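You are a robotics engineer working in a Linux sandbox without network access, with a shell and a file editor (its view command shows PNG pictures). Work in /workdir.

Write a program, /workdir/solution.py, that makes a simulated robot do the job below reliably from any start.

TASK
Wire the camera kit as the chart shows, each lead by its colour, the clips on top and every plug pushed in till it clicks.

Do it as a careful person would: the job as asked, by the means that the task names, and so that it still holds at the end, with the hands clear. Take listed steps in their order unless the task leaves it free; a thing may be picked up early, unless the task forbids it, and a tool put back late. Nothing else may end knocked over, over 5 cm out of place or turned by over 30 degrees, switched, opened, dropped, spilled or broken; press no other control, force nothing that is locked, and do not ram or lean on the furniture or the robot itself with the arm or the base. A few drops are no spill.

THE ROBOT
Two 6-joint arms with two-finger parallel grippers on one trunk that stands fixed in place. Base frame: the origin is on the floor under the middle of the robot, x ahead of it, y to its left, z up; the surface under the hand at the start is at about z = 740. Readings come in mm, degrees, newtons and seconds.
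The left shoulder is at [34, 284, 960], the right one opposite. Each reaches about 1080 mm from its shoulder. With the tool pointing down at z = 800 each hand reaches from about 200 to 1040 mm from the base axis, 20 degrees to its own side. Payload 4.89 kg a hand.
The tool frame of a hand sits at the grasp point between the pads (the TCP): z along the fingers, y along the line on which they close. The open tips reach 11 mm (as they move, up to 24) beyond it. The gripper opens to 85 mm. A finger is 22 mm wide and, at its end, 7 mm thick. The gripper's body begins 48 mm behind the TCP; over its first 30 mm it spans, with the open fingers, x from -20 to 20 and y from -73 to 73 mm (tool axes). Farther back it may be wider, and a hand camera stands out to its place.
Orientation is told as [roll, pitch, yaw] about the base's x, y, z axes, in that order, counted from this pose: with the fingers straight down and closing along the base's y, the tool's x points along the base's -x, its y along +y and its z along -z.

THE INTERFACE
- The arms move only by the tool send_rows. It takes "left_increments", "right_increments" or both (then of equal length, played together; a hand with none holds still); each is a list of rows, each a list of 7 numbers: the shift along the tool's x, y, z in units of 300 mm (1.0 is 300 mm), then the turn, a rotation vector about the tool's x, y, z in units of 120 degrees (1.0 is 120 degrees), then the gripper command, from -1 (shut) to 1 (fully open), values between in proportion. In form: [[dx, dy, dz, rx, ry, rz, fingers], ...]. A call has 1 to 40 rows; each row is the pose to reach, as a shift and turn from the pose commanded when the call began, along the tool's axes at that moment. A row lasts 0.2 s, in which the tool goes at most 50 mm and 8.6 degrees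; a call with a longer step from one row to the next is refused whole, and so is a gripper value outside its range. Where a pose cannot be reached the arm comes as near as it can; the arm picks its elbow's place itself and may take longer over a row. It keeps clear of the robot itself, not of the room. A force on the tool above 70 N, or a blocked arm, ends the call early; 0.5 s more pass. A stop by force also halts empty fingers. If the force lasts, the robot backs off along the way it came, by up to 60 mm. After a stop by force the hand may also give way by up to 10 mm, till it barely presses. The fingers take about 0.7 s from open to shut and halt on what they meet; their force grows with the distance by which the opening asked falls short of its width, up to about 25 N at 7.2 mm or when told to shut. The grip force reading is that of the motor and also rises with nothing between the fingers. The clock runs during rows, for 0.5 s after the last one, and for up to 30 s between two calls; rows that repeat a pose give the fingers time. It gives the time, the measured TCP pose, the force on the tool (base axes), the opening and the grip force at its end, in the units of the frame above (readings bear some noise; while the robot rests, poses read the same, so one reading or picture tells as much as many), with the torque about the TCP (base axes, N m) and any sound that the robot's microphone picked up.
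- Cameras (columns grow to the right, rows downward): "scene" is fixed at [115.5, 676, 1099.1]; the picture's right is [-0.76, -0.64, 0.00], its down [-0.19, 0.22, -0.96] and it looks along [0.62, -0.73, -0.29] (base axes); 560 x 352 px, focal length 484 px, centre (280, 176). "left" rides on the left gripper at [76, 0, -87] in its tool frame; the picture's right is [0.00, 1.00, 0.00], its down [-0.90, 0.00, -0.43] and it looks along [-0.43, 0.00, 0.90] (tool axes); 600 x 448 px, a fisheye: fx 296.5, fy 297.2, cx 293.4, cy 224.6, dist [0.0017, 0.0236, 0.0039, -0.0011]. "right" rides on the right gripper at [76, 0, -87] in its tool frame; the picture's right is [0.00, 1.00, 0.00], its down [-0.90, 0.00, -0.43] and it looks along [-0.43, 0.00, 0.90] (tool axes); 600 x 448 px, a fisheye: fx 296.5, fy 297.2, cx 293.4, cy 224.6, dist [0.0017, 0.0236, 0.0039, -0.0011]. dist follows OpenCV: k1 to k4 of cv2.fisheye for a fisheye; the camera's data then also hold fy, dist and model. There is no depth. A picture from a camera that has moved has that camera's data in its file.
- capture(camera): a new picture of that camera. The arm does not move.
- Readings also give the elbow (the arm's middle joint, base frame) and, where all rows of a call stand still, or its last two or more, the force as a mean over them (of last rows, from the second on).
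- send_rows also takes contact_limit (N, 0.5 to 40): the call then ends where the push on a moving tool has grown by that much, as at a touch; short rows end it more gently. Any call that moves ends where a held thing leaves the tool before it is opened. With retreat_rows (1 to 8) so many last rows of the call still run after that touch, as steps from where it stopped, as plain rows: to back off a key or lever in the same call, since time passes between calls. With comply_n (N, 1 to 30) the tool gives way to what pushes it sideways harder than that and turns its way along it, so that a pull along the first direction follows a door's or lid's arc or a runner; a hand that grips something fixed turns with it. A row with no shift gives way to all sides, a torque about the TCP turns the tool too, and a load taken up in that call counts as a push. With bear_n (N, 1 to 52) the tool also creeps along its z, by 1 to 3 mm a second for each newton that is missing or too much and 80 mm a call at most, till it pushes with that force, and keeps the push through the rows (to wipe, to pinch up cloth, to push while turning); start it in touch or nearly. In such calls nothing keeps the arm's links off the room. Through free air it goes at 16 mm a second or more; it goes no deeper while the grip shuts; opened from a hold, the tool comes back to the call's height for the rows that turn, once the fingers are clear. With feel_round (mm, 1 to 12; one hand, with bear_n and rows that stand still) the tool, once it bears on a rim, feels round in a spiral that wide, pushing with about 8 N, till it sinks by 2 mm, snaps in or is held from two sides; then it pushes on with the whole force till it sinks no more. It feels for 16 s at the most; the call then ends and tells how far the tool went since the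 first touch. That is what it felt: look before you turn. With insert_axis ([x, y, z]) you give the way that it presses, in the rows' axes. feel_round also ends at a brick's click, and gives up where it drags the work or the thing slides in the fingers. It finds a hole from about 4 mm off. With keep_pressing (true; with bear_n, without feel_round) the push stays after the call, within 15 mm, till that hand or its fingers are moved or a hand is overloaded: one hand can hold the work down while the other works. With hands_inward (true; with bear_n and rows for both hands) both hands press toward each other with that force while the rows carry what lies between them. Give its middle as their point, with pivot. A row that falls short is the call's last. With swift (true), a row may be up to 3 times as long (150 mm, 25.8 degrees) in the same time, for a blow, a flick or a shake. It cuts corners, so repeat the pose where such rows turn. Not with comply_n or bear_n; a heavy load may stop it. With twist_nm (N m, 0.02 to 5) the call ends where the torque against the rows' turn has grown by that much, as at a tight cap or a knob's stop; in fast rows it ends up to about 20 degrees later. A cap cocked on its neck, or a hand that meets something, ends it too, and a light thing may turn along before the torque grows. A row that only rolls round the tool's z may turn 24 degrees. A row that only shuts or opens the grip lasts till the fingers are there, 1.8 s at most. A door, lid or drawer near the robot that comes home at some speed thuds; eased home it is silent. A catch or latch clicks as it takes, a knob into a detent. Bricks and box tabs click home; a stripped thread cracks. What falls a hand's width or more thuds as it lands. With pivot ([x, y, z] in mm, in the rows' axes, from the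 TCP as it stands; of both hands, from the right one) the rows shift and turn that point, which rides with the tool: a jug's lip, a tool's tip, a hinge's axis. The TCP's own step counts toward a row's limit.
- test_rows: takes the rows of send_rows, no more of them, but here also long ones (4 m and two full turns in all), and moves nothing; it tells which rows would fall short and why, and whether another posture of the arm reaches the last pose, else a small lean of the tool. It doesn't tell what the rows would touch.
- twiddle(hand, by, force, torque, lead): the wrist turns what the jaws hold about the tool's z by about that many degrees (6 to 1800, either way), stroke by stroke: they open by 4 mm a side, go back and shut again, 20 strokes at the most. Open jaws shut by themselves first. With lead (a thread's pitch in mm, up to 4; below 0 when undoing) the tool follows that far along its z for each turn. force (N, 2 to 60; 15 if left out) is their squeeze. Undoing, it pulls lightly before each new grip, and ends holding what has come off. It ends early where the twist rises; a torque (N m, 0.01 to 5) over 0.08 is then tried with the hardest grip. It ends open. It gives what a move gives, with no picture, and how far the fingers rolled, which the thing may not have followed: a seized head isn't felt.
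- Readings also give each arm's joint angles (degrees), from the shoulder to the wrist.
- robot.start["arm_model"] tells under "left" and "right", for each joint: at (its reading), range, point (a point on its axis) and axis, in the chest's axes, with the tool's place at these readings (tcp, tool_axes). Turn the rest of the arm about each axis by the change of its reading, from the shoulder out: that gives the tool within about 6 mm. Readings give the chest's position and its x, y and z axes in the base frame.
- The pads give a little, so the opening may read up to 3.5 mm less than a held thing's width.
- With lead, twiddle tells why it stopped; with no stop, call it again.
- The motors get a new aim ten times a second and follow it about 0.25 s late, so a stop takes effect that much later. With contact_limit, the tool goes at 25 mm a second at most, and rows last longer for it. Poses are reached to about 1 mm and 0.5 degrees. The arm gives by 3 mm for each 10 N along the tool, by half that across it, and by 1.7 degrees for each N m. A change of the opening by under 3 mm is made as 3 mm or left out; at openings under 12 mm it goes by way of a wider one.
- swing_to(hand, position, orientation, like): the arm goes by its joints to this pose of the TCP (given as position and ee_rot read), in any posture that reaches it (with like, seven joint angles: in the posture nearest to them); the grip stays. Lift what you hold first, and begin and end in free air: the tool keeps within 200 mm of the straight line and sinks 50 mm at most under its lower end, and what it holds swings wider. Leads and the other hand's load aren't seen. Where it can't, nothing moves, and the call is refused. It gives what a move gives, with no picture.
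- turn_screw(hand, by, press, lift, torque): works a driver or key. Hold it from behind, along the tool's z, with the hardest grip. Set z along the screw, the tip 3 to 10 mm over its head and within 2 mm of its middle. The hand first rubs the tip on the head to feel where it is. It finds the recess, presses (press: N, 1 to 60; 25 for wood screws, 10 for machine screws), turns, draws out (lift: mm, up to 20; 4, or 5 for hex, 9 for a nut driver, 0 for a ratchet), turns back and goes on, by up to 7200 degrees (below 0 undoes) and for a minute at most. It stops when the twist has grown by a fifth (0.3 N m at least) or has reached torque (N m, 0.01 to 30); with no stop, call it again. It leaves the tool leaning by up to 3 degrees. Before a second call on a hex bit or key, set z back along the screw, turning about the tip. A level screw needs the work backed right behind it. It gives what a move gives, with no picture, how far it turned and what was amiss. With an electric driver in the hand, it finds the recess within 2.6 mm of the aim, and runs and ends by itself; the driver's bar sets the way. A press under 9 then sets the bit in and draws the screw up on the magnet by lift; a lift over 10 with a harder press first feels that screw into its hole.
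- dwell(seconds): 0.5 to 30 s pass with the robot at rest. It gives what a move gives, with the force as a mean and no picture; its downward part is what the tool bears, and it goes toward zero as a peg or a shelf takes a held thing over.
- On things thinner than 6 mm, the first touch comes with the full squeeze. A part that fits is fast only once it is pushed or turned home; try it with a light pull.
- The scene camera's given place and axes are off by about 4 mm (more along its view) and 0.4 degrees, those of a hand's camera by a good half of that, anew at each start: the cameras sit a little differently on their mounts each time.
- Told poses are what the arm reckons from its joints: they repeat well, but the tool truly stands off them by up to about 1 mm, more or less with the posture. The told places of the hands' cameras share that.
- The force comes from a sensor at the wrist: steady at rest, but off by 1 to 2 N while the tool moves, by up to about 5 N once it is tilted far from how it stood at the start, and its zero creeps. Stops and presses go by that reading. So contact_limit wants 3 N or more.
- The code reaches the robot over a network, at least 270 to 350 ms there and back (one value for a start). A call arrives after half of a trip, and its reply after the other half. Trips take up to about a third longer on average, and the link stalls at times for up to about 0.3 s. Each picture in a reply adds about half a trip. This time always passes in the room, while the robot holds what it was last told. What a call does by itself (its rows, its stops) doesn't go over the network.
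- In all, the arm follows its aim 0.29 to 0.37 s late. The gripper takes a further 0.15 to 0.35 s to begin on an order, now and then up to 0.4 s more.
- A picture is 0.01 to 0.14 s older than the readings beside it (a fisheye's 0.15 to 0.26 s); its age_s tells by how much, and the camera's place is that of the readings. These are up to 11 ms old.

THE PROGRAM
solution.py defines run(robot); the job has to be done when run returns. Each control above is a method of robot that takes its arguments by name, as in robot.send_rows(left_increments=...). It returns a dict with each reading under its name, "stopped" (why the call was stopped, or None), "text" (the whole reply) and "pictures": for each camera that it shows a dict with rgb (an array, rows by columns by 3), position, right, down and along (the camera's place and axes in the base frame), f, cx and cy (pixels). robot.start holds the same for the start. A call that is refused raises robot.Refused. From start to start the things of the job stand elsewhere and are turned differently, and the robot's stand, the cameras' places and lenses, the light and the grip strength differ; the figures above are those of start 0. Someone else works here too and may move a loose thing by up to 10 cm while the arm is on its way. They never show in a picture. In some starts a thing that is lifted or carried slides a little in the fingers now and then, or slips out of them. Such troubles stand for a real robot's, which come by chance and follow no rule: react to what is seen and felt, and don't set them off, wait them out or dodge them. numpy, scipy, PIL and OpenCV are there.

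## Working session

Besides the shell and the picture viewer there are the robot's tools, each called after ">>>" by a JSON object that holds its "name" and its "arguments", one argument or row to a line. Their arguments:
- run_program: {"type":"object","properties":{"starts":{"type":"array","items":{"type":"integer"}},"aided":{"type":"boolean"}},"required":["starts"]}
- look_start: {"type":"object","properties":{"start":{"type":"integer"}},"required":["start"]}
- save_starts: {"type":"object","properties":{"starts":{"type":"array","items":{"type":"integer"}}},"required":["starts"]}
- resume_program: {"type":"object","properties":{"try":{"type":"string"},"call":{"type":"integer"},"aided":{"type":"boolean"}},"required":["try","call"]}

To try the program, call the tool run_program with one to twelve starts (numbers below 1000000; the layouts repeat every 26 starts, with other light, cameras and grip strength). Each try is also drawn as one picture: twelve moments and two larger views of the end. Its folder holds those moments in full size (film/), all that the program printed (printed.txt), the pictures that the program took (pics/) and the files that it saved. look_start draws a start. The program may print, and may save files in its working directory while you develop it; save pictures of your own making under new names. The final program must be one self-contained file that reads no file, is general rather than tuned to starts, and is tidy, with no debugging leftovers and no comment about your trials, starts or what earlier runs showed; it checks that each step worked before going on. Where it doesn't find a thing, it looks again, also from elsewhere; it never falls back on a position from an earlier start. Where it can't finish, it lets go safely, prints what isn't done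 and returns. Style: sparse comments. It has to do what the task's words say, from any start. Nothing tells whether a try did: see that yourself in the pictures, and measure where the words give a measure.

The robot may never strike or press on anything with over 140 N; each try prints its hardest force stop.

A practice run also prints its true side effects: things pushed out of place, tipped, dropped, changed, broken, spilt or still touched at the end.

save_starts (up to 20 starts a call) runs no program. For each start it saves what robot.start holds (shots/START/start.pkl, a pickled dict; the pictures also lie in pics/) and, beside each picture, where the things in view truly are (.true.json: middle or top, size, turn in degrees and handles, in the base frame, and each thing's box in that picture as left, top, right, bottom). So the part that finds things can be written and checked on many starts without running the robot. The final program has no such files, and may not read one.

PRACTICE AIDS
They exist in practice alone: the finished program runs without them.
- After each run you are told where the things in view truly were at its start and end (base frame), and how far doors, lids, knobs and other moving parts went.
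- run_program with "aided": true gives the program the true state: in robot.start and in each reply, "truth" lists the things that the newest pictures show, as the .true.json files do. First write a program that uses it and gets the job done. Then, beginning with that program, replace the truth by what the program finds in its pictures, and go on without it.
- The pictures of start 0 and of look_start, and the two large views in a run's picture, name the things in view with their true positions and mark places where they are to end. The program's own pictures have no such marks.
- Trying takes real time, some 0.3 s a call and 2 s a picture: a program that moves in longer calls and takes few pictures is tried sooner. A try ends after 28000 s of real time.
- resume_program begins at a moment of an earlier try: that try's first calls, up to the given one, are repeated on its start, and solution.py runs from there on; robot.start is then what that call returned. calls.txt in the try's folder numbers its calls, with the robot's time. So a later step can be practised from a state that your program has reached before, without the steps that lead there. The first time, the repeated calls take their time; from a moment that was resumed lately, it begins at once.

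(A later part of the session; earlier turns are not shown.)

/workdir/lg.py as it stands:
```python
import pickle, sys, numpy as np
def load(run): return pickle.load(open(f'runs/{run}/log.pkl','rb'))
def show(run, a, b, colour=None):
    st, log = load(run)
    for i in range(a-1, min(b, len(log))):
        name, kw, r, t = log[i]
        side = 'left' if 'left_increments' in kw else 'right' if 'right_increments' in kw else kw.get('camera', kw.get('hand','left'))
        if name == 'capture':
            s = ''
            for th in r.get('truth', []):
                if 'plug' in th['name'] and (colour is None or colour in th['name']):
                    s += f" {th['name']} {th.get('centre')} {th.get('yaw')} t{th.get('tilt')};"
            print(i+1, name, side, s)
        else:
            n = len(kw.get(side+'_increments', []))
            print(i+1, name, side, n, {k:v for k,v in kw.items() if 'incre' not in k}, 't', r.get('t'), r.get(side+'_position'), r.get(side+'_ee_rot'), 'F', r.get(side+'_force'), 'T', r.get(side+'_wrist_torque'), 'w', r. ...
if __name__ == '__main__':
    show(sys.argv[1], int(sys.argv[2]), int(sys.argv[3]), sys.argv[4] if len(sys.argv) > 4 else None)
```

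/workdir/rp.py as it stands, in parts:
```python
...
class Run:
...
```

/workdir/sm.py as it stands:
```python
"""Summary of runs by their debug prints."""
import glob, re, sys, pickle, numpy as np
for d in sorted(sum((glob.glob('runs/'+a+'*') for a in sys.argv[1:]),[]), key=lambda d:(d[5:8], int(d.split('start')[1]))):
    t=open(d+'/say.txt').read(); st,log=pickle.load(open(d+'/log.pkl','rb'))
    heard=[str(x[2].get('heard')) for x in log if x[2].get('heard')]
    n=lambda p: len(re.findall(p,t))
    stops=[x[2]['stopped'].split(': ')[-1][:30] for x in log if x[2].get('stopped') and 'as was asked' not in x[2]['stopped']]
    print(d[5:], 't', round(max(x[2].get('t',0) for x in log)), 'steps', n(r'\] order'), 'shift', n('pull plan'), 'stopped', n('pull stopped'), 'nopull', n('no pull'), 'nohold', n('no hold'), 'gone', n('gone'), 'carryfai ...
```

>>> {"name": "run_program", "arguments": {
  "starts": [23,26,27,28,30,31,33,34,35,36,37,38],
  "aided": true
}}

```text
start 23: the program ran to its end; ended at 547 s after 223 calls; force stops 0; side effects: none; picture: runs/017_start23/film.png
truly, at the start (base frame, mm): red lead middle [653.0, 58.0, 744.0]; red plug middle [763.0, 148.0, 746.0], turned -78.0 degrees; red plug middle [793.0, 23.0, 746.0], turned -77.0 degrees; yellow lead middle [776.0, 495.0, 743.0]; yellow plug middle [919.0, 480.0, 746.0], turned -123.0 degrees; yellow plug middle [850.0, 372.0, 746.0], turned -123.0 degrees; green lead middle [674.0, 40.0, 743.0]; green plug middle [826.0, 75.0, 746.0], turned -101.0 degrees; green plug middle [772.0, -48.0, 746.0], turned -95.0 degrees; blue lead middle [550.0, -60.0, 745.0]; blue plug middle [674.0, 14.0, 748.0], turned -84.0 degrees; blue plug middle [681.0, -119.0, 746.0],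 turned -88.0 degrees; black lead middle [575.0, -260.0, 743.0]; black plug middle [683.0, -169.0, 746.0], turned -77.0 degrees; black plug middle [713.0, -293.0, 746.0], turned -77.0 degrees
truly, at the end (base frame, mm): red lead middle [760.0, 240.0, 750.0]; red plug middle [868.0, 390.0, 766.0], turned -90.0 degrees; red plug middle [869.0, 95.0, 766.0], turned -90.0 degrees; yellow lead middle [778.0, 182.0, 756.0]; yellow plug middle [868.0, 285.0, 766.0], turned -90.0 degrees; yellow plug middle [869.0, 66.0, 766.0], turned -90.0 degrees; green lead middle [746.0, 76.0, 751.0]; green plug middle [869.0, 180.0, 766.0], turned -90.0 degrees; green plug middle [869.0, 8.0, 766.0], turned -90.0 degrees; blue lead middle [744.0, -72.0, 751.0]; blue plug middle [869.0, -23.0, 766.0], turned -90.0 degrees; blue plug middle [869.0, -155.0, 766.0], turned -90.0 degrees; black lead middle [757.0, -200.0, 752.0]; black plug middle [867.0, -58.0, 766.0], turned -90.0 degrees; black plug middle [867.0, -342.0, 766.0], turned -90.0 degrees
real 1367 in calls 1289 pictures 46 153

start 26: the program ran to its end; ended at 517 s after 207 calls; force stops 0; side effects: none; picture: runs/017_start26/film.png
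truly, at the start (base frame, mm): red lead middle [562.0, 169.0, 743.0]; red plug middle [701.0, 219.0, 747.0], turned -95.0 degrees; red plug middle [674.0, 71.0, 746.0], turned -104.0 degrees; yellow lead middle [586.0, 266.0, 744.0]; yellow plug middle [670.0, 380.0, 746.0], turned -63.0 degrees; yellow plug middle [731.0, 268.0, 746.0], turned -63.0 degrees; green lead middle [664.0, -15.0, 743.0]; green plug middle [775.0, 74.0, 746.0], turned -78.0 degrees; green plug middle [803.0, -51.0, 746.0], turned -78.0 degrees; blue lead middle [523.0, -109.0, 743.0]; blue plug middle [641.0, -40.0, 747.0], turned -89.0 degrees; blue plug middle [660.0, -162.0, 746.0], turned -86.0 degrees; black lead middle [651.0, -342.0, 743.0]; black plug middle [791.0, -365.0, 746.0], turned -126.0 degrees; black plug middle [716.0, -468.0, 746.0], turned -126.0 degrees
truly, at the end (base frame, mm): red lead middle [709.0, 192.0, 751.0]; red plug middle [818.0, 340.0, 766.0], turned -90.0 degrees; red plug middle [818.0, 45.0, 766.0], turned -91.0 degrees; yellow lead middle [697.0, 123.0, 753.0]; yellow plug middle [819.0, 235.0, 766.0], turned -90.0 degrees; yellow plug middle [818.0, 16.0, 766.0], turned -90.0 degrees; green lead middle [693.0, 47.0, 751.0]; green plug middle [819.0, 130.0, 766.0], turned -90.0 degrees; green plug middle [819.0, -42.0, 766.0], turned -90.0 degrees; blue lead middle [692.0, -135.0, 750.0]; blue plug middle [819.0, -73.0, 766.0], turned -90.0 degrees; blue plug middle [819.0, -205.0, 766.0], turned -90.0 degrees; black lead middle [707.0, -250.0, 752.0]; black plug middle [817.0, -108.0, 766.0], turned -90.0 degrees; black plug middle [817.0, -392.0, 766.0], turned -90.0 degrees
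real 1248 in calls 1172 pictures 43 141

start 27: the program ran to its end; ended at 651 s after 286 calls; force stops 0; side effects: none; picture: runs/017_start27/film.png
truly, at the start (base frame, mm): red lead middle [535.0, 192.0, 744.0]; red plug middle [646.0, 285.0, 747.0], turned -76.0 degrees; red plug middle [674.0, 154.0, 746.0], turned -79.0 degrees; yellow lead middle [610.0, 435.0, 743.0]; yellow plug middle [746.0, 479.0, 746.0], turned -99.0 degrees; yellow plug middle [726.0, 352.0, 746.0], turned -99.0 degrees; green lead middle [595.0, 193.0, 744.0]; green plug middle [738.0, 176.0, 746.0], turned -125.0 degrees; green plug middle [666.0, 69.0, 747.0], turned -122.0 degrees; blue lead middle [562.0, -20.0, 744.0]; blue plug middle [699.0, -23.0, 746.0], turned -121.0 degrees; blue plug middle [643.0, -149.0, 746.0], turned -124.0 degrees; black lead middle [505.0, -150.0, 743.0]; black plug middle [602.0, -27.0, 746.0], turned -54.0 degrees; black plug middle [643.0, -192.0, 746.0], turned -81.0 degrees
truly, at the end (base frame, mm): red lead middle [660.0, 337.0, 754.0]; red plug middle [768.0, 490.0, 766.0], turned -90.0 degrees; red plug middle [768.0, 195.0, 766.0], turned -91.0 degrees; yellow lead middle [653.0, 301.0, 753.0]; yellow plug middle [769.0, 385.0, 766.0], turned -90.0 degrees; yellow plug middle [769.0, 166.0, 766.0], turned -90.0 degrees; green lead middle [643.0, 188.0, 751.0]; green plug middle [768.0, 280.0, 766.0], turned -90.0 degrees; green plug middle [769.0, 108.0, 766.0], turned -90.0 degrees; blue lead middle [641.0, 11.0, 752.0]; blue plug middle [769.0, 77.0, 766.0], turned -90.0 degrees; blue plug middle [769.0, -55.0, 766.0], turned -90.0 degrees; black lead middle [657.0, -100.0, 751.0]; black plug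 middle [767.0, 42.0, 766.0], turned -90.0 degrees; black plug middle [767.0, -242.0, 766.0], turned -90.0 degrees
real 1565 in calls 1454 pictures 66 199

start 28: the program ran to its end; ended at 900 s after 422 calls; force stops 0; side effects: none; picture: runs/017_start28/film.png
truly, at the start (base frame, mm): red lead middle [528.0, 233.0, 744.0]; red plug middle [671.0, 234.0, 746.0], turned -116.0 degrees; red plug middle [615.0, 119.0, 747.0], turned -116.0 degrees; yellow lead middle [582.0, 363.0, 743.0]; yellow plug middle [714.0, 419.0, 746.0], turned -94.0 degrees; yellow plug middle [705.0, 291.0, 746.0], turned -94.0 degrees; green lead middle [595.0, 157.0, 743.0]; green plug middle [737.0, 176.0, 746.0], turned -109.0 degrees; green plug middle [696.0, 55.0, 746.0], turned -109.0 degrees; blue lead middle [479.0, -130.0, 743.0]; blue plug middle [547.0, -4.0, 746.0], turned -55.0 degrees; blue plug middle [620.0, -109.0, 746.0], turned -56.0 degrees; black lead middle [462.0, -235.0, 744.0]; black plug middle [591.0, -177.0, 747.0], turned -90.0 degrees; black plug middle [586.0, -306.0, 746.0], turned -96.0 degrees
truly, at the end (base frame, mm): red lead middle [660.0, 239.0, 751.0]; red plug middle [768.0, 390.0, 766.0], turned -90.0 degrees; red plug middle [768.0, 96.0, 766.0], turned -92.0 degrees; yellow lead middle [654.0, 192.0, 784.0]; yellow plug middle [767.0, 284.0, 766.0], turned -86.0 degrees; yellow plug middle [730.0, 63.0, 750.0], turned 174.0 degrees; green lead middle [643.0, 98.0, 750.0]; green plug middle [769.0, 180.0, 766.0], turned -90.0 degrees; green plug middle [769.0, 8.0, 766.0], turned -90.0 degrees; blue lead middle [641.0, -85.0, 751.0]; blue plug middle [769.0, -23.0, 766.0], turned -90.0 degrees; blue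 plug middle [769.0, -155.0, 766.0], turned -90.0 degrees; black lead middle [657.0, -201.0, 751.0]; black plug middle [767.0, -58.0, 766.0], turned -90.0 degrees; black plug middle [767.0, -342.0, 766.0], turned -90.0 degrees
not done: debug cap
real 2237 in calls 2112 pictures 88 254

start 30: the program ran to its end; ended at 686 s after 316 calls; force stops 0; side effects: none; picture: runs/017_start30/film.png
truly, at the start (base frame, mm): red lead middle [668.0, 51.0, 744.0]; red plug middle [789.0, 128.0, 746.0], turned -84.0 degrees; red plug middle [802.0, 0.0, 746.0], turned -84.0 degrees; yellow lead middle [570.0, 165.0, 743.0]; yellow plug middle [673.0, 265.0, 746.0], turned -72.0 degrees; yellow plug middle [712.0, 143.0, 746.0], turned -72.0 degrees; green lead middle [579.0, -55.0, 743.0]; green plug middle [689.0, 36.0, 746.0], turned -77.0 degrees; green plug middle [718.0, -89.0, 746.0], turned -77.0 degrees; blue lead middle [656.0, -184.0, 743.0]; blue plug middle [792.0, -141.0, 746.0], turned -99.0 degrees; blue plug middle [772.0, -268.0, 746.0], turned -99.0 degrees; black lead middle [542.0, -213.0, 744.0]; black plug middle [684.0, -219.0, 746.0], turned -119.0 degrees; black plug middle [621.0, -330.0, 746.0], turned -119.0 degrees
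truly, at the end (base frame, mm): red lead middle [719.0, 170.0, 754.0]; red plug middle [818.0, 340.0, 766.0], turned -89.0 degrees; red plug middle [818.0, 45.0, 766.0], turned -90.0 degrees; yellow lead middle [697.0, 132.0, 753.0]; yellow plug middle [819.0, 235.0, 766.0], turned -90.0 degrees; yellow plug middle [819.0, 16.0, 766.0], turned -90.0 degrees; green lead middle [693.0, 41.0, 751.0]; green plug middle [819.0, 130.0, 766.0], turned -90.0 degrees; green plug middle [819.0, -42.0, 766.0], turned -90.0 degrees; blue lead middle [727.0, -115.0, 756.0]; blue plug middle [819.0, -73.0, 766.0], turned -90.0 degrees; blue plug middle [818.0, -204.0, 766.0], turned -93.0 degrees; black lead middle [707.0, -246.0, 753.0]; black plug middle [816.0, -108.0, 767.0], turned -90.0 degrees; black plug middle [817.0, -392.0, 766.0], turned -91.0 degrees
real 1701 in calls 1619 pictures 61 183

start 31: the program ran to its end; ended at 424 s after 184 calls; force stops 0; side effects: none; picture: runs/017_start31/film.png
truly, at the start (base frame, mm): red lead middle [609.0, 45.0, 744.0]; red plug middle [748.0, 83.0, 746.0], turned -100.0 degrees; red plug middle [723.0, -40.0, 746.0], turned -101.0 degrees; yellow lead middle [673.0, 314.0, 743.0]; yellow plug middle [816.0, 308.0, 746.0], turned -119.0 degrees; yellow plug middle [755.0, 196.0, 746.0], turned -119.0 degrees; green lead middle [680.0, 16.0, 743.0]; green plug middle [830.0, 61.0, 746.0], turned -97.0 degrees; green plug middle [782.0, -63.0, 746.0], turned -91.0 degrees; blue lead middle [635.0, -303.0, 743.0]; blue plug middle [737.0, -202.0, 746.0], turned -72.0 degrees; blue plug middle [776.0, -324.0, 746.0], turned -72.0 degrees; black lead middle [692.0, -474.0, 743.0]; black plug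 middle [789.0, -371.0, 746.0], turned -70.0 degrees; black plug middle [832.0, -491.0, 746.0], turned -70.0 degrees
truly, at the end (base frame, mm): red lead middle [761.0, 132.0, 754.0]; red plug middle [868.0, 290.0, 766.0], turned -90.0 degrees; red plug middle [869.0, -5.0, 766.0], turned -90.0 degrees; yellow lead middle [752.0, 98.0, 753.0]; yellow plug middle [869.0, 185.0, 766.0], turned -90.0 degrees; yellow plug middle [869.0, -34.0, 766.0], turned -90.0 degrees; green lead middle [744.0, 2.0, 751.0]; green plug middle [868.0, 80.0, 766.0], turned -90.0 degrees; green plug middle [869.0, -92.0, 766.0], turned -90.0 degrees; blue lead middle [742.0, -185.0, 751.0]; blue plug middle [869.0, -123.0, 766.0], turned -90.0 degrees; blue plug middle [869.0, -255.0, 766.0], turned -90.0 degrees; black lead middle [757.0, -300.0, 752.0]; black plug middle [867.0, -158.0, 766.0], turned -90.0 degrees; black plug middle [867.0, -442.0, 766.0], turned -90.0 degrees
real 1067 in calls 1007 pictures 38 132

start 33: the program ran to its end; ended at 502 s after 209 calls; force stops 0; side effects: none; picture: runs/017_start33/film.png
truly, at the start (base frame, mm): red lead middle [703.0, 214.0, 743.0]; red plug middle [842.0, 247.0, 746.0], turned -103.0 degrees; red plug middle [813.0, 122.0, 746.0], turned -103.0 degrees; yellow lead middle [662.0, 532.0, 743.0]; yellow plug middle [799.0, 575.0, 746.0], turned -99.0 degrees; yellow plug middle [779.0, 449.0, 746.0], turned -99.0 degrees; green lead middle [718.0, 116.0, 744.0]; green plug middle [840.0, 191.0, 746.0], turned -85.0 degrees; green plug middle [851.0, 64.0, 746.0], turned -85.0 degrees; blue lead middle [608.0, -52.0, 743.0]; blue plug middle [733.0, 18.0, 746.0], turned -87.0 degrees;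 blue plug middle [740.0, -110.0, 746.0], turned -87.0 degrees; black lead middle [595.0, -99.0, 744.0]; black plug middle [733.0, -65.0, 746.0], turned -101.0 degrees; black plug middle [707.0, -170.0, 746.0], turned -96.0 degrees
truly, at the end (base frame, mm): red lead middle [759.0, 343.0, 753.0]; red plug middle [869.0, 490.0, 766.0], turned -90.0 degrees; red plug middle [869.0, 195.0, 766.0], turned -90.0 degrees; yellow lead middle [747.0, 276.0, 752.0]; yellow plug middle [869.0, 385.0, 766.0], turned -90.0 degrees; yellow plug middle [868.0, 166.0, 766.0], turned -89.0 degrees; green lead middle [743.0, 201.0, 751.0]; green plug middle [869.0, 280.0, 766.0], turned -90.0 degrees; green plug middle [869.0, 108.0, 766.0], turned -90.0 degrees; blue lead middle [741.0, 9.0, 750.0]; blue plug middle [869.0, 77.0, 766.0], turned -90.0 degrees; blue plug middle [869.0, -55.0, 766.0], turned -90.0 degrees; black lead middle [757.0, -100.0, 752.0]; black plug middle [867.0, 42.0, 766.0], turned -90.0 degrees; black plug middle [867.0, -242.0, 766.0], turned -90.0 degrees
real 1247 in calls 1188 pictures 41 121

start 34: the program ran to its end; ended at 900 s after 438 calls; force stops 0; side effects: none; picture: runs/017_start34/film.png
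truly, at the start (base frame, mm): red lead middle [662.0, 49.0, 747.0]; red plug middle [799.0, 109.0, 746.0], turned -100.0 degrees; red plug middle [776.0, -17.0, 746.0], turned -100.0 degrees; yellow lead middle [523.0, 125.0, 744.0]; yellow plug middle [621.0, 245.0, 746.0], turned -60.0 degrees; yellow plug middle [654.0, 116.0, 746.0], turned -62.0 degrees; green lead middle [558.0, -12.0, 743.0]; green plug middle [665.0, 40.0, 747.0], turned -101.0 degrees; green plug middle [703.0, -72.0, 746.0], turned -89.0 degrees; blue lead middle [660.0, -245.0, 744.0]; blue plug middle [751.0, -135.0, 746.0], turned -66.0 degrees; blue plug middle [803.0, -252.0, 746.0], turned -66.0 degrees; black lead middle [596.0, -312.0, 743.0]; black plug middle [715.0, -235.0, 746.0], turned -84.0 degrees; black plug middle [728.0, -363.0, 746.0], turned -84.0 degrees
truly, at the end (base frame, mm): red lead middle [699.0, 175.0, 750.0]; red plug middle [818.0, 340.0, 766.0], turned -90.0 degrees; red plug middle [775.0, 2.0, 748.0], turned -118.0 degrees; yellow lead middle [675.0, 135.0, 750.0]; yellow plug middle [819.0, 235.0, 766.0], turned -90.0 degrees; yellow plug middle [754.0, -3.0, 748.0], turned -126.0 degrees; green lead middle [699.0, 28.0, 750.0]; green plug middle [818.0, 130.0, 766.0], turned -90.0 degrees; green plug middle [818.0, -42.0, 766.0], turned -90.0 degrees; blue lead middle [692.0, -135.0, 751.0]; blue plug middle [819.0, -73.0, 766.0], turned -90.0 degrees; blue plug middle [819.0, -205.0, 766.0], turned -90.0 degrees; black lead middle [707.0, -250.0, 752.0]; black plug middle [817.0, -108.0, 766.0], turned -90.0 degrees; black plug middle [817.0, -392.0, 766.0], turned -90.0 degrees; wiring chart middle [1062.0, 5.0, 873.0], turned -85.0 degrees
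not done: debug cap
real 2268 in calls 2118 pictures 99 271

start 35: the program ran to its end; ended at 502 s after 205 calls; force stops 0; side effects: none; picture: runs/017_start35/film.png
truly, at the start (base frame, mm): red lead middle [684.0, 348.0, 743.0]; red plug middle [827.0, 349.0, 746.0], turned -116.0 degrees; red plug middle [772.0, 234.0, 746.0], turned -116.0 degrees; yellow lead middle [708.0, 288.0, 748.0]; yellow plug middle [789.0, 405.0, 747.0], turned -62.0 degrees; yellow plug middle [848.0, 292.0, 746.0], turned -62.0 degrees; green lead middle [692.0, -52.0, 744.0]; green plug middle [783.0, 60.0, 746.0], turned -65.0 degrees; green plug middle [834.0, -58.0, 746.0], turned -67.0 degrees; blue lead middle [604.0, -27.0, 744.0]; blue plug middle [684.0, 91.0, 746.0], turned -62.0 degrees; blue plug middle [748.0, -21.0, 746.0], turned -61.0 degrees; black lead middle [682.0, -189.0, 744.0]; black plug middle [822.0, -169.0, 746.0], turned -108.0 degrees; black plug middle [782.0, -291.0, 746.0], turned -109.0 degrees
truly, at the end (base frame, mm): red lead middle [759.0, 341.0, 753.0]; red plug middle [868.0, 490.0, 766.0], turned -90.0 degrees; red plug middle [869.0, 195.0, 766.0], turned -90.0 degrees; yellow lead middle [749.0, 280.0, 752.0]; yellow plug middle [869.0, 385.0, 766.0], turned -90.0 degrees; yellow plug middle [868.0, 166.0, 766.0], turned -90.0 degrees; green lead middle [763.0, 148.0, 754.0]; green plug middle [868.0, 280.0, 766.0], turned -90.0 degrees; green plug middle [868.0, 108.0, 766.0], turned -90.0 degrees; blue lead middle [784.0, -38.0, 764.0]; blue plug middle [869.0, 77.0, 766.0], turned -90.0 degrees; blue plug middle [868.0, -55.0, 766.0], turned -90.0 degrees; black lead middle [768.0, -77.0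, 752.0]; black plug middle [867.0, 42.0, 766.0], turned -90.0 degrees; black plug middle [867.0, -242.0, 766.0], turned -91.0 degrees
real 1318 in calls 1251 pictures 42 131

start 36: the program ran to its end; ended at 436 s after 190 calls; force stops 0; side effects: none; picture: runs/017_start36/film.png
truly, at the start (base frame, mm): red lead middle [557.0, 25.0, 744.0]; red plug middle [669.0, 109.0, 746.0], turned -80.0 degrees; red plug middle [698.0, -12.0, 747.0], turned -81.0 degrees; yellow lead middle [557.0, 234.0, 743.0]; yellow plug middle [690.0, 286.0, 746.0], turned -95.0 degrees; yellow plug middle [679.0, 158.0, 746.0], turned -95.0 degrees; green lead middle [661.0, 12.0, 743.0]; green plug middle [775.0, 100.0, 746.0], turned -79.0 degrees; green plug middle [799.0, -26.0, 746.0], turned -78.0 degrees; blue lead middle [651.0, -132.0, 743.0]; blue plug middle [782.0, -73.0, 746.0], turned -92.0 degrees; blue plug middle [777.0, -201.0, 746.0], turned -92.0 degrees; black lead middle [524.0, -384.0, 743.0]; black plug middle [646.0, -312.0, 746.0], turned -86.0 degrees; black plug middle [654.0, -440.0, 746.0], turned -86.0 degrees
truly, at the end (base frame, mm): red lead middle [710.0, 190.0, 757.0]; red plug middle [819.0, 340.0, 766.0], turned -90.0 degrees; red plug middle [819.0, 45.0, 766.0], turned -90.0 degrees; yellow lead middle [703.0, 157.0, 755.0]; yellow plug middle [818.0, 235.0, 766.0], turned -90.0 degrees; yellow plug middle [817.0, 17.0, 766.0], turned -95.0 degrees; green lead middle [693.0, 47.0, 751.0]; green plug middle [819.0, 130.0, 766.0], turned -90.0 degrees; green plug middle [819.0, -42.0, 766.0], turned -90.0 degrees; blue lead middle [692.0, -135.0, 751.0]; blue plug middle [818.0, -73.0, 766.0], turned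 -90.0 degrees; blue plug middle [819.0, -205.0, 766.0], turned -90.0 degrees; black lead middle [707.0, -250.0, 752.0]; black plug middle [817.0, -108.0, 766.0], turned -90.0 degrees; black plug middle [817.0, -392.0, 766.0], turned -90.0 degrees
real 1064 in calls 999 pictures 39 141

start 37: the program ran to its end; ended at 457 s after 186 calls; force stops 0; side effects: none; picture: runs/017_start37/film.png
truly, at the start (base frame, mm): red lead middle [682.0, 71.0, 744.0]; red plug middle [773.0, 115.0, 746.0], turned -70.0 degrees; red plug middle [816.0, -5.0, 746.0], turned -70.0 degrees; yellow lead middle [562.0, 208.0, 743.0]; yellow plug middle [694.0, 262.0, 746.0], turned -94.0 degrees; yellow plug middle [685.0, 135.0, 746.0], turned -94.0 degrees; green lead middle [673.0, -168.0, 744.0]; green plug middle [770.0, -66.0, 746.0], turned -69.0 degrees; green plug middle [818.0, -184.0, 746.0], turned -70.0 degrees; blue lead middle [556.0, -123.0, 743.0]; blue plug middle [682.0, -56.0, 746.0], turned -88.0 degrees; blue plug middle [685.0, -183.0, 746.0], turned -88.0 degrees; black lead middle [609.0, -363.0, 743.0]; black plug middle [694.0, -258.0, 746.0], turned -69.0 degrees; black plug middle [750.0, -355.0, 746.0], turned -61.0 degrees
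truly, at the end (base frame, mm): red lead middle [773.0, 217.0, 750.0]; red plug middle [869.0, 340.0, 766.0], turned -90.0 degrees; red plug middle [868.0, 45.0, 766.0], turned -91.0 degrees; yellow lead middle [747.0, 127.0, 751.0]; yellow plug middle [869.0, 235.0, 766.0], turned -90.0 degrees; yellow plug middle [869.0, 16.0, 766.0], turned -90.0 degrees; green lead middle [743.0, 47.0, 752.0]; green plug middle [869.0, 130.0, 766.0], turned -90.0 degrees; green plug middle [869.0, -42.0, 766.0], turned -90.0 degrees; blue lead middle [741.0, -143.0, 752.0]; blue plug middle [868.0, -73.0, 766.0], turned -90.0 degrees; blue plug middle [869.0, -205.0, 766.0], turned -90.0 degrees; black lead middle [757.0, -251.0, 751.0]; black plug middle [867.0, -108.0, 766.0], turned -90.0 degrees; black plug middle [867.0, -392.0, 766.0], turned -90.0 degrees
real 1096 in calls 1039 pictures 37 124

start 38: the program ran to its end; ended at 480 s after 213 calls; force stops 0; side effects: none; picture: runs/017_start38/film.png
truly, at the start (base frame, mm): red lead middle [727.0, 163.0, 748.0]; red plug middle [841.0, 247.0, 746.0], turned -82.0 degrees; red plug middle [859.0, 120.0, 747.0], turned -82.0 degrees; yellow lead middle [647.0, 305.0, 743.0]; yellow plug middle [788.0, 326.0, 746.0], turned -108.0 degrees; yellow plug middle [748.0, 204.0, 746.0], turned -108.0 degrees; green lead middle [667.0, 33.0, 743.0]; green plug middle [790.0, 106.0, 746.0], turned -86.0 degrees; green plug middle [800.0, -22.0, 746.0], turned -86.0 degrees; blue lead middle [698.0, -117.0, 743.0]; blue plug middle [833.0, -69.0, 746.0], turned -97.0 degrees; blue plug middle [817.0, -196.0, 746.0], turned -97.0 degrees; black lead middle [693.0, -282.0, 743.0]; black plug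 middle [832.0, -252.0, 746.0], turned -104.0 degrees; black plug middle [800.0, -376.0, 746.0], turned -104.0 degrees
truly, at the end (base frame, mm): red lead middle [770.0, 219.0, 761.0]; red plug middle [868.0, 390.0, 766.0], turned -89.0 degrees; red plug middle [868.0, 95.0, 766.0], turned -91.0 degrees; yellow lead middle [748.0, 186.0, 753.0]; yellow plug middle [869.0, 285.0, 766.0], turned -90.0 degrees; yellow plug middle [869.0, 66.0, 766.0], turned -90.0 degrees; green lead middle [758.0, 55.0, 754.0]; green plug middle [869.0, 180.0, 766.0], turned -90.0 degrees; green plug middle [869.0, 8.0, 766.0], turned -90.0 degrees; blue lead middle [741.0, -85.0, 751.0]; blue plug middle [869.0, -23.0, 766.0], turned -90.0 degrees; blue plug middle [869.0, -155.0, 766.0], turned -90.0 degrees; black lead middle [757.0, -200.0, 752.0]; black plug middle [867.0, -58.0, 766.0], turned -90.0 degrees; black plug middle [867.0, -342.0, 766.0], turned -90.0 degrees
real 1130 in calls 1057 pictures 44 148
```

```bash
cd /workdir && python3 sm.py 017; grep -v order runs/017_start28/say.txt | cut -c1-170 | tail -n +40
```

```text
017_start23 t 547 steps 12 shift 1 stopped 0 nopull 0 nohold 0 gone 0 carryfail 0 looks 11 first 10 retry 0 tilt 0 press 0 heard {'snap': 10}  
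017_start26 t 517 steps 11 shift 1 stopped 0 nopull 0 nohold 0 gone 0 carryfail 0 looks 10 first 10 retry 0 tilt 0 press 0 heard {'snap': 10}  
017_start27 t 651 steps 21 shift 6 stopped 0 nopull 5 nohold 3 gone 0 carryfail 0 looks 10 first 10 retry 0 tilt 0 press 0 heard {'snap': 10}  
017_start28 t 900 steps 28 shift 3 stopped 1 nopull 10 nohold 3 gone 0 carryfail 0 looks 14 first 12 retry 12 tilt 12 press 0 heard {'snap': 9}  NOT DONE
017_start30 t 686 steps 19 shift 4 stopped 0 nopull 0 nohold 0 gone 0 carryfail 0 looks 15 first 10 retry 0 tilt 0 press 0 heard {'snap': 10}  
017_start31 t 424 steps 10 shift 0 stopped 0 nopull 0 nohold 0 gone 0 carryfail 0 looks 10 first 10 retry 0 tilt 0 press 0 heard {'snap': 10}  
017_start33 t 502 steps 11 shift 1 stopped 0 nopull 0 nohold 0 gone 0 carryfail 0 looks 10 first 10 retry 2 tilt 0 press 0 heard {'snap': 10}  
017_start34 t 900 steps 38 shift 13 stopped 2 nopull 13 nohold 6 gone 0 carryfail 0 looks 10 first 10 retry 5 tilt 0 press 1 heard {'snap': 9, 'pop': 1}  NOT DONE
017_start35 t 502 steps 11 shift 1 stopped 0 nopull 0 nohold 0 gone 0 carryfail 0 looks 10 first 10 retry 0 tilt 0 press 0 heard {'snap': 10}  
017_start36 t 436 steps 10 shift 0 stopped 0 nopull 0 nohold 0 gone 0 carryfail 0 looks 11 first 10 retry 0 tilt 0 press 0 heard {'snap': 10}  
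017_start37 t 457 steps 10 shift 0 stopped 0 nopull 0 nohold 0 gone 0 carryfail 0 looks 11 first 10 retry 0 tilt 0 press 0 heard {'snap': 10}  
017_start38 t 479 steps 12 shift 2 stopped 0 nopull 0 nohold 1 gone 0 carryfail 0 looks 10 first 10 retry 0 tilt 0 press 0 heard {'snap': 10}  
[120] yellow 2 [('port 2', [-44.0, -17.0], -21, 0.81, 2)]
[122]   close [-43.8 -18.2] -25 0.82 [ 0. 73.] None
[122]   no pull
[124] yellow 3 [('port 2', [-44.0, -18.0], -25, 0.82, 2)]
[126]   close [-43.8 -18.2] -25 0.82 [ 0. 70.] None
[126]   no pull
[128] yellow 4 [('port 2', [-44.0, -18.0], -25, 0.82, 2)]
[130]   close [-43.8 -18.2] -25 0.82 [ 0. 70.] None
[130]   no pull
[132] yellow 5 [('port 2', [-44.0, -18.0], -25, 0.82, 2)]
[134]   close [-43.8 -18.2] -25 0.82 [ 0. 79.] None
[134]   no pull
[136] yellow 6 [('port 2', [-44.0, -18.0], -25, 0.82, 2)]
[138]   close [-43.8 -18.2] -25 0.82 [ 0. 79.] None
[138]   no pull
[140] yellow 7 [('port 2', [-44.0, -18.0], -25, 0.82, 2)]
[142]   close [-43.8 -18.2] -25 0.82 [ 0. 79.] None
[142]   no pull
[144] yellow 8 [('port 2', [-44.0, -18.0], -25, 0.82, 2)]
[146]   close [-43.8 -18.2] -25 0.82 [ 0. 79.] None
[146]   pull plan yellow [-98.  16.] -46 [-72.  -6.] back 65 turn 0 raised False cost 3.42 96
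[148]   cable [-98.  16.] -46 1.0 58
[152]   take 1.6 4.3
[153]   pull stopped [2.8 0.  0.4]
[169] yellow 9 [('port 2', [-68.0, 190.0], -180, 0.0, 2)]
[169]   close [-68. 190.] -180 0.0 [0. 0.] None
[169]   pull plan yellow [-143.  150.] 16 [-30. -60.] back 160.0 turn 0 raised False cost 4.99 10
[172]   cable [-140.  140.] 20 0.85 0
[176]   take -0.5 0.0
[176]   no hold -0.5 0.0
[181] yellow 10 [('port 2', [-51.0, -28.0], -29, 0.68, 0)]
[183]   close [-53.2 -28. ] -31 0.78 [0. 0.] ('left', 0, np.False_, -5.0)
[187]   take -0.9 18.7
[187]   no hold -0.9 18.7
[193] black 0 [('SUPPLY', [-198.0, -400.0], -6, 0.84, 0), ('DC IN', [-193.0, -271.0], 1, 0.85, 0)]
[195]   close [-197.4 -400.2] -6 0.91 [0. 0.] ('right', 0, np.False_, -5.0)
[199]   take 0.2 12.9
[201]   nose moved [ 0.8 -0.1 -0.4] dip -1.2 match 0.7 socket [-2.1  0.2  0. ] 1.0 True 0.44
[203]   in 0 0.9 3.8 [-0.6  0.  -0.2] []
[204]   home 0 [ 9.2 -0.2 -0.1] [-1.1 -0.3 -0.9] ['snap']
[209] black 0 [('DC IN', [-183.0, -259.0], 43, 0.83, 0)]
[211]   close [-182.9 -259.1] 42 0.92 [0. 0.] ('right', 0, np.False_, -5.0)
[215]   take 0.1 12.9
[217]   nose moved [ 0.5 -0.  -0.3] dip -1.6 match 0.72 socket [-0.9 -0.8  0. ] 1.0 True 0.6
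[219]   in 0 0.9 4.1 [ 0.7  0.2 -0.6] []
[220]   home 0 [ 9.6 -0.  -0.4] [ 1.2  0.2 -1.8] ['snap']
[225] blue 0 [('UPLINK', [-246.0, -107.0], 34, 0.68, 0), ('RECORDER', [-165.0, -207.0], 34, 0.86, 1)]
[227]   close [-237.6 -101.2] 35 0.89 [0. 0.] ('right', 0, np.False_, -5.0)
[231]   take 0.0 14.0
[233]   nose moved [ 0.9  0.2 -1.9] dip -0.9 match 0.81 socket [-1.3 -2.2  0. ] 0.99 True 0.69
[235]   in 0 0.9 5.9 [-6.7 -1.2  1.1] []
[236]   home 0 [12.   0.7  1.2] [-25.7  -4.8   5.1] ['snap']
[242] blue 0 [('RECORDER', [-162.0, -207.0], 22, 0.84, 1)]
[244]   close [-160.7 -206.4] 24 0.86 [ 0. 89.] ('right', 0, np.True_, -5.0)
[247]   take 5.0 14.0
[249]   nose moved [ 1.2  0.1 -1.4] dip -0.3 match 0.81 socket [-1.1 -0.1  0. ] 0.95 True 0.61
[251]   in 0 0.9 5.8 [-7.3 -1.2  1.7] []
[252]   home 0 [11.9  0.1  0.9] [-26.3  -2.5   5.3] ['snap']
[268] yellow 11 [('port 2', [-68.0, 190.0], -180, 0.0, 2)]
[268]   close [-68. 190.] -180 0.0 [0. 0.] None
[268]   no pull
[280] yellow 12 [('port 2', [-68.0, 190.0], -180, 0.0, 2)]
[280]   close [-68. 190.] -180 0.0 [0. 0.] None
[280]   no pull
[283] yellow 13 [('port 2', [-54.0, -26.0], -32, 0.7, 2)]
[285]   close [-51.1 -27.6] -28 0.79 [0. 1.] None
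[285]   pull plan yellow [-51. -28.] -28 [-24. -18.] back 0 turn 28 raised False cost 0.65 146
[289]   take -0.8 18.7
[289]   no hold -0.8 18.7
[294] yellow 14 [('port 2', [-51.0, -28.0], -28, 0.79, 2)]
[296]   close [-55.3 -32.5] -33 0.8 [0. 0.] ('left', 0, np.False_, -5.0)
[300]   take -1.0 13.3
[302]   nose moved [-3.  -0.4 -5.2] dip -6.0 match 0.55 socket [-2.9 -0.   0. ] 0.97 True 0.74
[304]   in 0 0.9 4.9 [-8.3  1.6  1.4] []
[305]   home 0 [5.  0.1 0.1] [-3.6 -0.3 -0.8] []
[307]   in 0 3 5.3 [-1.8  0.6 -0.3] []
[308]   home 0 [ 5.4 -0.3  2. ] [-1.3  0.3 -1.2] []
[310]   in 0 -1.5 4.7 [-1.1  0.3  0.4] []
[311]   home 0 [ 4.8  0.3 -2.4] [-1.7  0.3 -0.1] []
[313]   in 2.5 0.9 5.0 [-1.3  0.1 -0.3] []
[314]   home 0 [5.1 1.8 1. ] [-2.5  0.   0.6] []
[316]   in -2.5 0.9 5.1 [-1.2  0.2 -0.6] []
[317]   home 0 [ 5.2 -2.7  0.7] [-1.9  0.4 -0.4] []
[334] yellow 15 [('port 2', [-68.0, 190.0], -180, 0.0, 2)]
[334]   close [-68. 190.] -180 0.0 [0. 0.] None
[334]   no pull
[337] yellow 16 [('port 2', [-56.0, -29.0], -27, 0.82, 0)]
[339]   close [-54.4 -29.3] -27 0.84 [0. 0.] ('left', 0, np.False_, -5.0)
[343]   take -0.7 12.9
[345]   nose moved [-3.4 -0.3 -4.8] dip -6.3 match 0.59 socket [-3.  -0.4  0. ] 0.89 True 0.89
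[347]   in 0 0.9 6.2 [-5.5  0.2  1.2] []
[348]   home 0 [6.2 0.2 0.9] [-3.6 -0.5  1.7] []
[350]   home -3.5 [5.7 0.3 0.9] [-4.2 -0.9  1. ] []
[352]   in 0 3 6.7 [-4.6  0.2  0.3] []
[353]   home 0 [6.9 0.5 3.2] [-2.3 -0.1 -0.2] []
[355]   home -3.5 [6.1 0.1 3.5] [-3.4 -0.2  0.8] []
[357]   home 3.5 [7.1 0.  2.4] [-2.   0.2  1.5] []
[359]   home -6 [5.8 0.2 2.8] [-2.7 -0.1 -0.3] []
[361]   in 0 -1.5 5.5 [-0.7  0.  -0.6] []
[362]   home 0 [ 5.6  0.2 -1.4] [-1.9 -0.1  0. ] []
[364]   in 2.5 0.9 5.9 [-6.7  0.3  0.6] []
[365]   home 0 [6.2 2.  0.7] [-2.7 -0.3  0.1] []
[367]   home -3.5 [5.6 2.3 1. ] [-4.6 -0.7  0.8] []
[369]   in -2.5 0.9 6.2 [-7.1  2.2  1.1] []
[370]   home 0 [ 6.3 -2.7  0.9] [-3.1 -0.3  1. ] []
[372]   home -3.5 [ 5.7 -2.3  1.2] [-4.1 -1.3  0.7] []
[380] yellow 17 [('port 2', [-58.0, -28.0], -26, 0.83, 0)]
[382]   close [-56.3 -29.2] -28 0.86 [0. 0.] ('left', 0, np.False_, -5.0)
[386]   take -0.7 13.3
[388]   nose moved [-4.5  0.6 -4. ] dip -5.9 match 0.59 socket [-3.3 -0.4  0. ] 0.91 True 0.84
[390]   in 0 0.9 6.3 [-5.9  0.5  1.3] []
[391]   home 0 [6.3 0.6 0.5] [-3.8 -0.4  1.1] []
[393]   home -3.5 [5.8 0.9 0.5] [-4.1 -0.9  1.8] []
[395]   in 0 3 6.7 [-4.  -0.1 -0.1] []
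[396]   home 0 [6.8 0.  2.5] [-4.6 -0.2  2.3] []
[398]   home -3.5 [6.3 0.9 3.2] [-2.   0.3  0.3] []
[400]   home 3.5 [7.  0.1 2.6] [-1.7  0.7 -0.6] []
[402]   home -6 [6.  0.1 3.6] [-4.2 -0.5  1.3] []
[404]   in 0 -1.5 5.8 [-8.7  1.   1.5] []
[405]   home 0 [ 5.8 -0.3 -1.8] [-4.  -0.5  1.6] []
[407]   in 2.5 0.9 6.2 [-6.3  1.7  0.2] []
[408]   home 0 [6.3 2.5 0.1] [-2.6  0.3  1.1] []
[410]   home -3.5 [6.  2.9 0.8] [-3.8  1.7  1.3] []
[412]   in -2.5 0.9 6.4 [-6.7  0.4  1.3] []
[413]   home 0 [ 6.4 -2.2  1.3] [-3.5 -0.4  1.2] []
[415]   home -3.5 [ 6.  -2.1  1. ] [-2.9 -0.1  0.8] []
[422] not done: debug cap
[422] real 2237 in calls 2112 pictures 88 254
```

```bash
cd /workdir && grep -v "  in \|home\|nose" runs/017_start28/say.txt | cut -c1-200 | head -34; python3 - <<'E'
from rp import *
r=Run('017_start28'); print(r.calls)
E
```

```text
[6] order ('red', 'blue', 'black', 'green', 'yellow') {('red', 'green'): 0.5, ('blue', 'black'): 0.5}
[9] red 0 [('port 1', [-173.0, 27.0], -25, 0.86, 0), ('DOOR', [-116.0, 142.0], -25, 0.89, 0)]
[11]   close [-170.8   26.2] -26 0.89 [0. 0.] ('left', 0, np.False_, -5.0)
[15]   take -0.8 14.0
[24] order ('red', 'blue', 'black', 'green', 'yellow') {('blue', 'black'): 0.5}
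[26] red 0 [('DOOR', [-113.0, 141.0], -4, 0.89, 0)]
[28]   close [-111.9  139.4] -5 0.88 [0. 0.] ('left', 0, np.False_, -5.0)
[32]   take -0.9 14.0
[41] order ('green', 'yellow', 'blue', 'black') {('blue', 'black'): 0.5}
[45] green 0 [('TILL', [-47.0, 82.0], -23, 0.87, 0), ('port 4', [-72.0, -44.0], -25, 0.92, 0)]
[47]   close [-46.   82.6] -23 0.86 [0. 0.] ('left', 0, np.False_, -5.0)
[51]   take -0.9 14.0
[60] order ('green', 'blue', 'black', 'yellow') {('red', 'yellow'): 0.5, ('blue', 'black'): 0.5}
[62] green 0 [('port 4', [-74.0, -42.0], -16, 0.87, 0)]
[64]   close [-72.6 -42.8] -16 0.89 [0. 0.] ('left', 0, np.False_, -5.0)
[68]   take -0.7 14.0
[77] order ('yellow', 'blue', 'black') {('blue', 'black'): 0.5}
[79] yellow 0 [('YARD', [-74.0, 325.0], -4, 0.84, 0), ('port 2', [-84.0, 197.0], -4, 0.83, 0)]
[81]   close [-72.1 324.4] -2 0.85 [0. 0.] ('left', 0, np.False_, -5.0)
[85]   take -0.9 14.0
[94] order ('yellow', 'blue', 'black') {('blue', 'black'): 0.5, ('black', 'blue'): 0.5}
[98] yellow 0 [('port 2', [-82.0, 196.0], -3, 0.76, 0)]
[100]   close [-82.2 196.6] 3 0.75 [0. 7.] ('left', 0, np.False_, -5.0)
[104]   take -1.0 14.0
[105]   snag 90 [-0.2  0.6 -2.4] [-53. 191.  75.]
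[114] order ('yellow', 'blue', 'black') {('blue', 'black'): 0.5, ('black', 'blue'): 0.5}
[116] yellow 1 [('port 2', [-48.0, -16.0], -24, 0.82, 2)]
[118]   close [-44.2 -17.3] -21 0.81 [ 0. 70.] None
[118]   no pull
[118] order ('yellow', 'blue', 'black') {('red', 'yellow'): 1.1, ('blue', 'black'): 0.5}
[120] yellow 2 [('port 2', [-44.0, -17.0], -21, 0.81, 2)]
[122]   close [-43.8 -18.2] -25 0.82 [ 0. 73.] None
[122]   no pull
[122] order ('yellow', 'blue', 'black') {('red', 'yellow'): 1.1, ('blue', 'black'): 0.5}
[2, 3, 5, 6, 9, 11, 17, 26, 28, 34, 43, 45, 47, 53, 62, 64, 70, 79, 81, 87, 96, 98, 100, 107, 109, 116, 118, 120, 122, 124, 126, 128, 130, 132, 134, 136, 138, 140, 142, 144, 146, 148, 160, 162, 164, 166, 169, 172, 181, 183, 193, 195, 201, 209, 211, 217, 225, 227, 233, 242, 244, 249, 259, 261, 263, 265, 268, 271, 273, 275, 277, 280, 283, 285, 294, 296, 302, 325, 327, 329, 331, 334, 337, 339, 345, 380, 382, 388]
```

```bash
cd /workdir && python3 rp.py 017_start28:98,107,109,118,181,302;  python3 lg.py 017_start28 104 114 yellow | cut -c1-260
```

```text
104 send_rows left 1 {} t 234.3 [695.2, 291.7, 765.5] [0.1, -5.3, 2.9] F [-0.4, 0.1, 0.0] T [0.0, -0.07, -0.01] w 14.0 None | None
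105 send_rows left 20 {'contact_limit': 6} t 238.5 [695.7, 284.6, 834.4] [0.1, -5.2, 2.9] F [-0.2, 0.6, -2.4] T [-0.01, -0.07, -0.01] w 14.0 None | stopped in row 5 (left hand): the force on the tool changed by as much as was asked; the commanded pose now lies
106 send_rows left 15 {'contact_limit': 6} t 250.9 [729.7, 66.7, 784.7] [0.1, -5.0, 0.0] F [-0.9, 1.8, -0.5] T [-0.08, -0.08, -0.02] w 14.0 None | None
107 capture left  yellow plug [767.0, 282.0, 767.0] -81.0 t88; yellow plug [740.0, 67.0, 766.0] -90.0 t89;
108 send_rows left 1 {} t 253.0 [731.8, 63.7, 784.8] [0.1, -5.0, 0.1] F [-0.8, 2.9, -0.1] T [-0.13, -0.04, 0.01] w 14.0 None | None
109 capture left  yellow plug [767.0, 282.0, 767.0] -81.0 t88; yellow plug [742.0, 64.0, 766.0] -90.0 t89;
110 send_rows left 3 {'contact_limit': 6} t 255.4 [721.1, 66.3, 785.1] [0.0, -5.1, 0.0] F [-0.1, 1.7, -0.4] T [-0.06, -0.06, -0.01] w 14.0 None | None
111 send_rows left 5 {'contact_limit': 4} t 257.4 [721.8, 67.0, 765.5] [0.1, -5.0, 0.0] F [0.0, 1.1, 0.9] T [-0.05, -0.03, 0.0] w 14.0 None | None
112 send_rows left 1 {} t 259.0 [721.1, 66.4, 765.6] [0.1, -5.1, 0.0] F [-0.7, 0.8, 0.5] T [-0.07, -0.08, 0.0] w 24.2 None | None
113 send_rows left 2 {} t 260.3 [721.6, 66.4, 799.8] [0.0, -5.1, 0.0] F [-0.2, 1.2, -0.5] T [-0.09, 0.0, -0.03] w 24.2 None | None
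114 send_rows left 3 {} t 261.9 [722.1, 66.9, 850.4] [0.0, -5.0, 0.1] F [-0.3, 2.0, -1.4] T [-0.04, -0.01, 0.01] w 24.6 None | None
```

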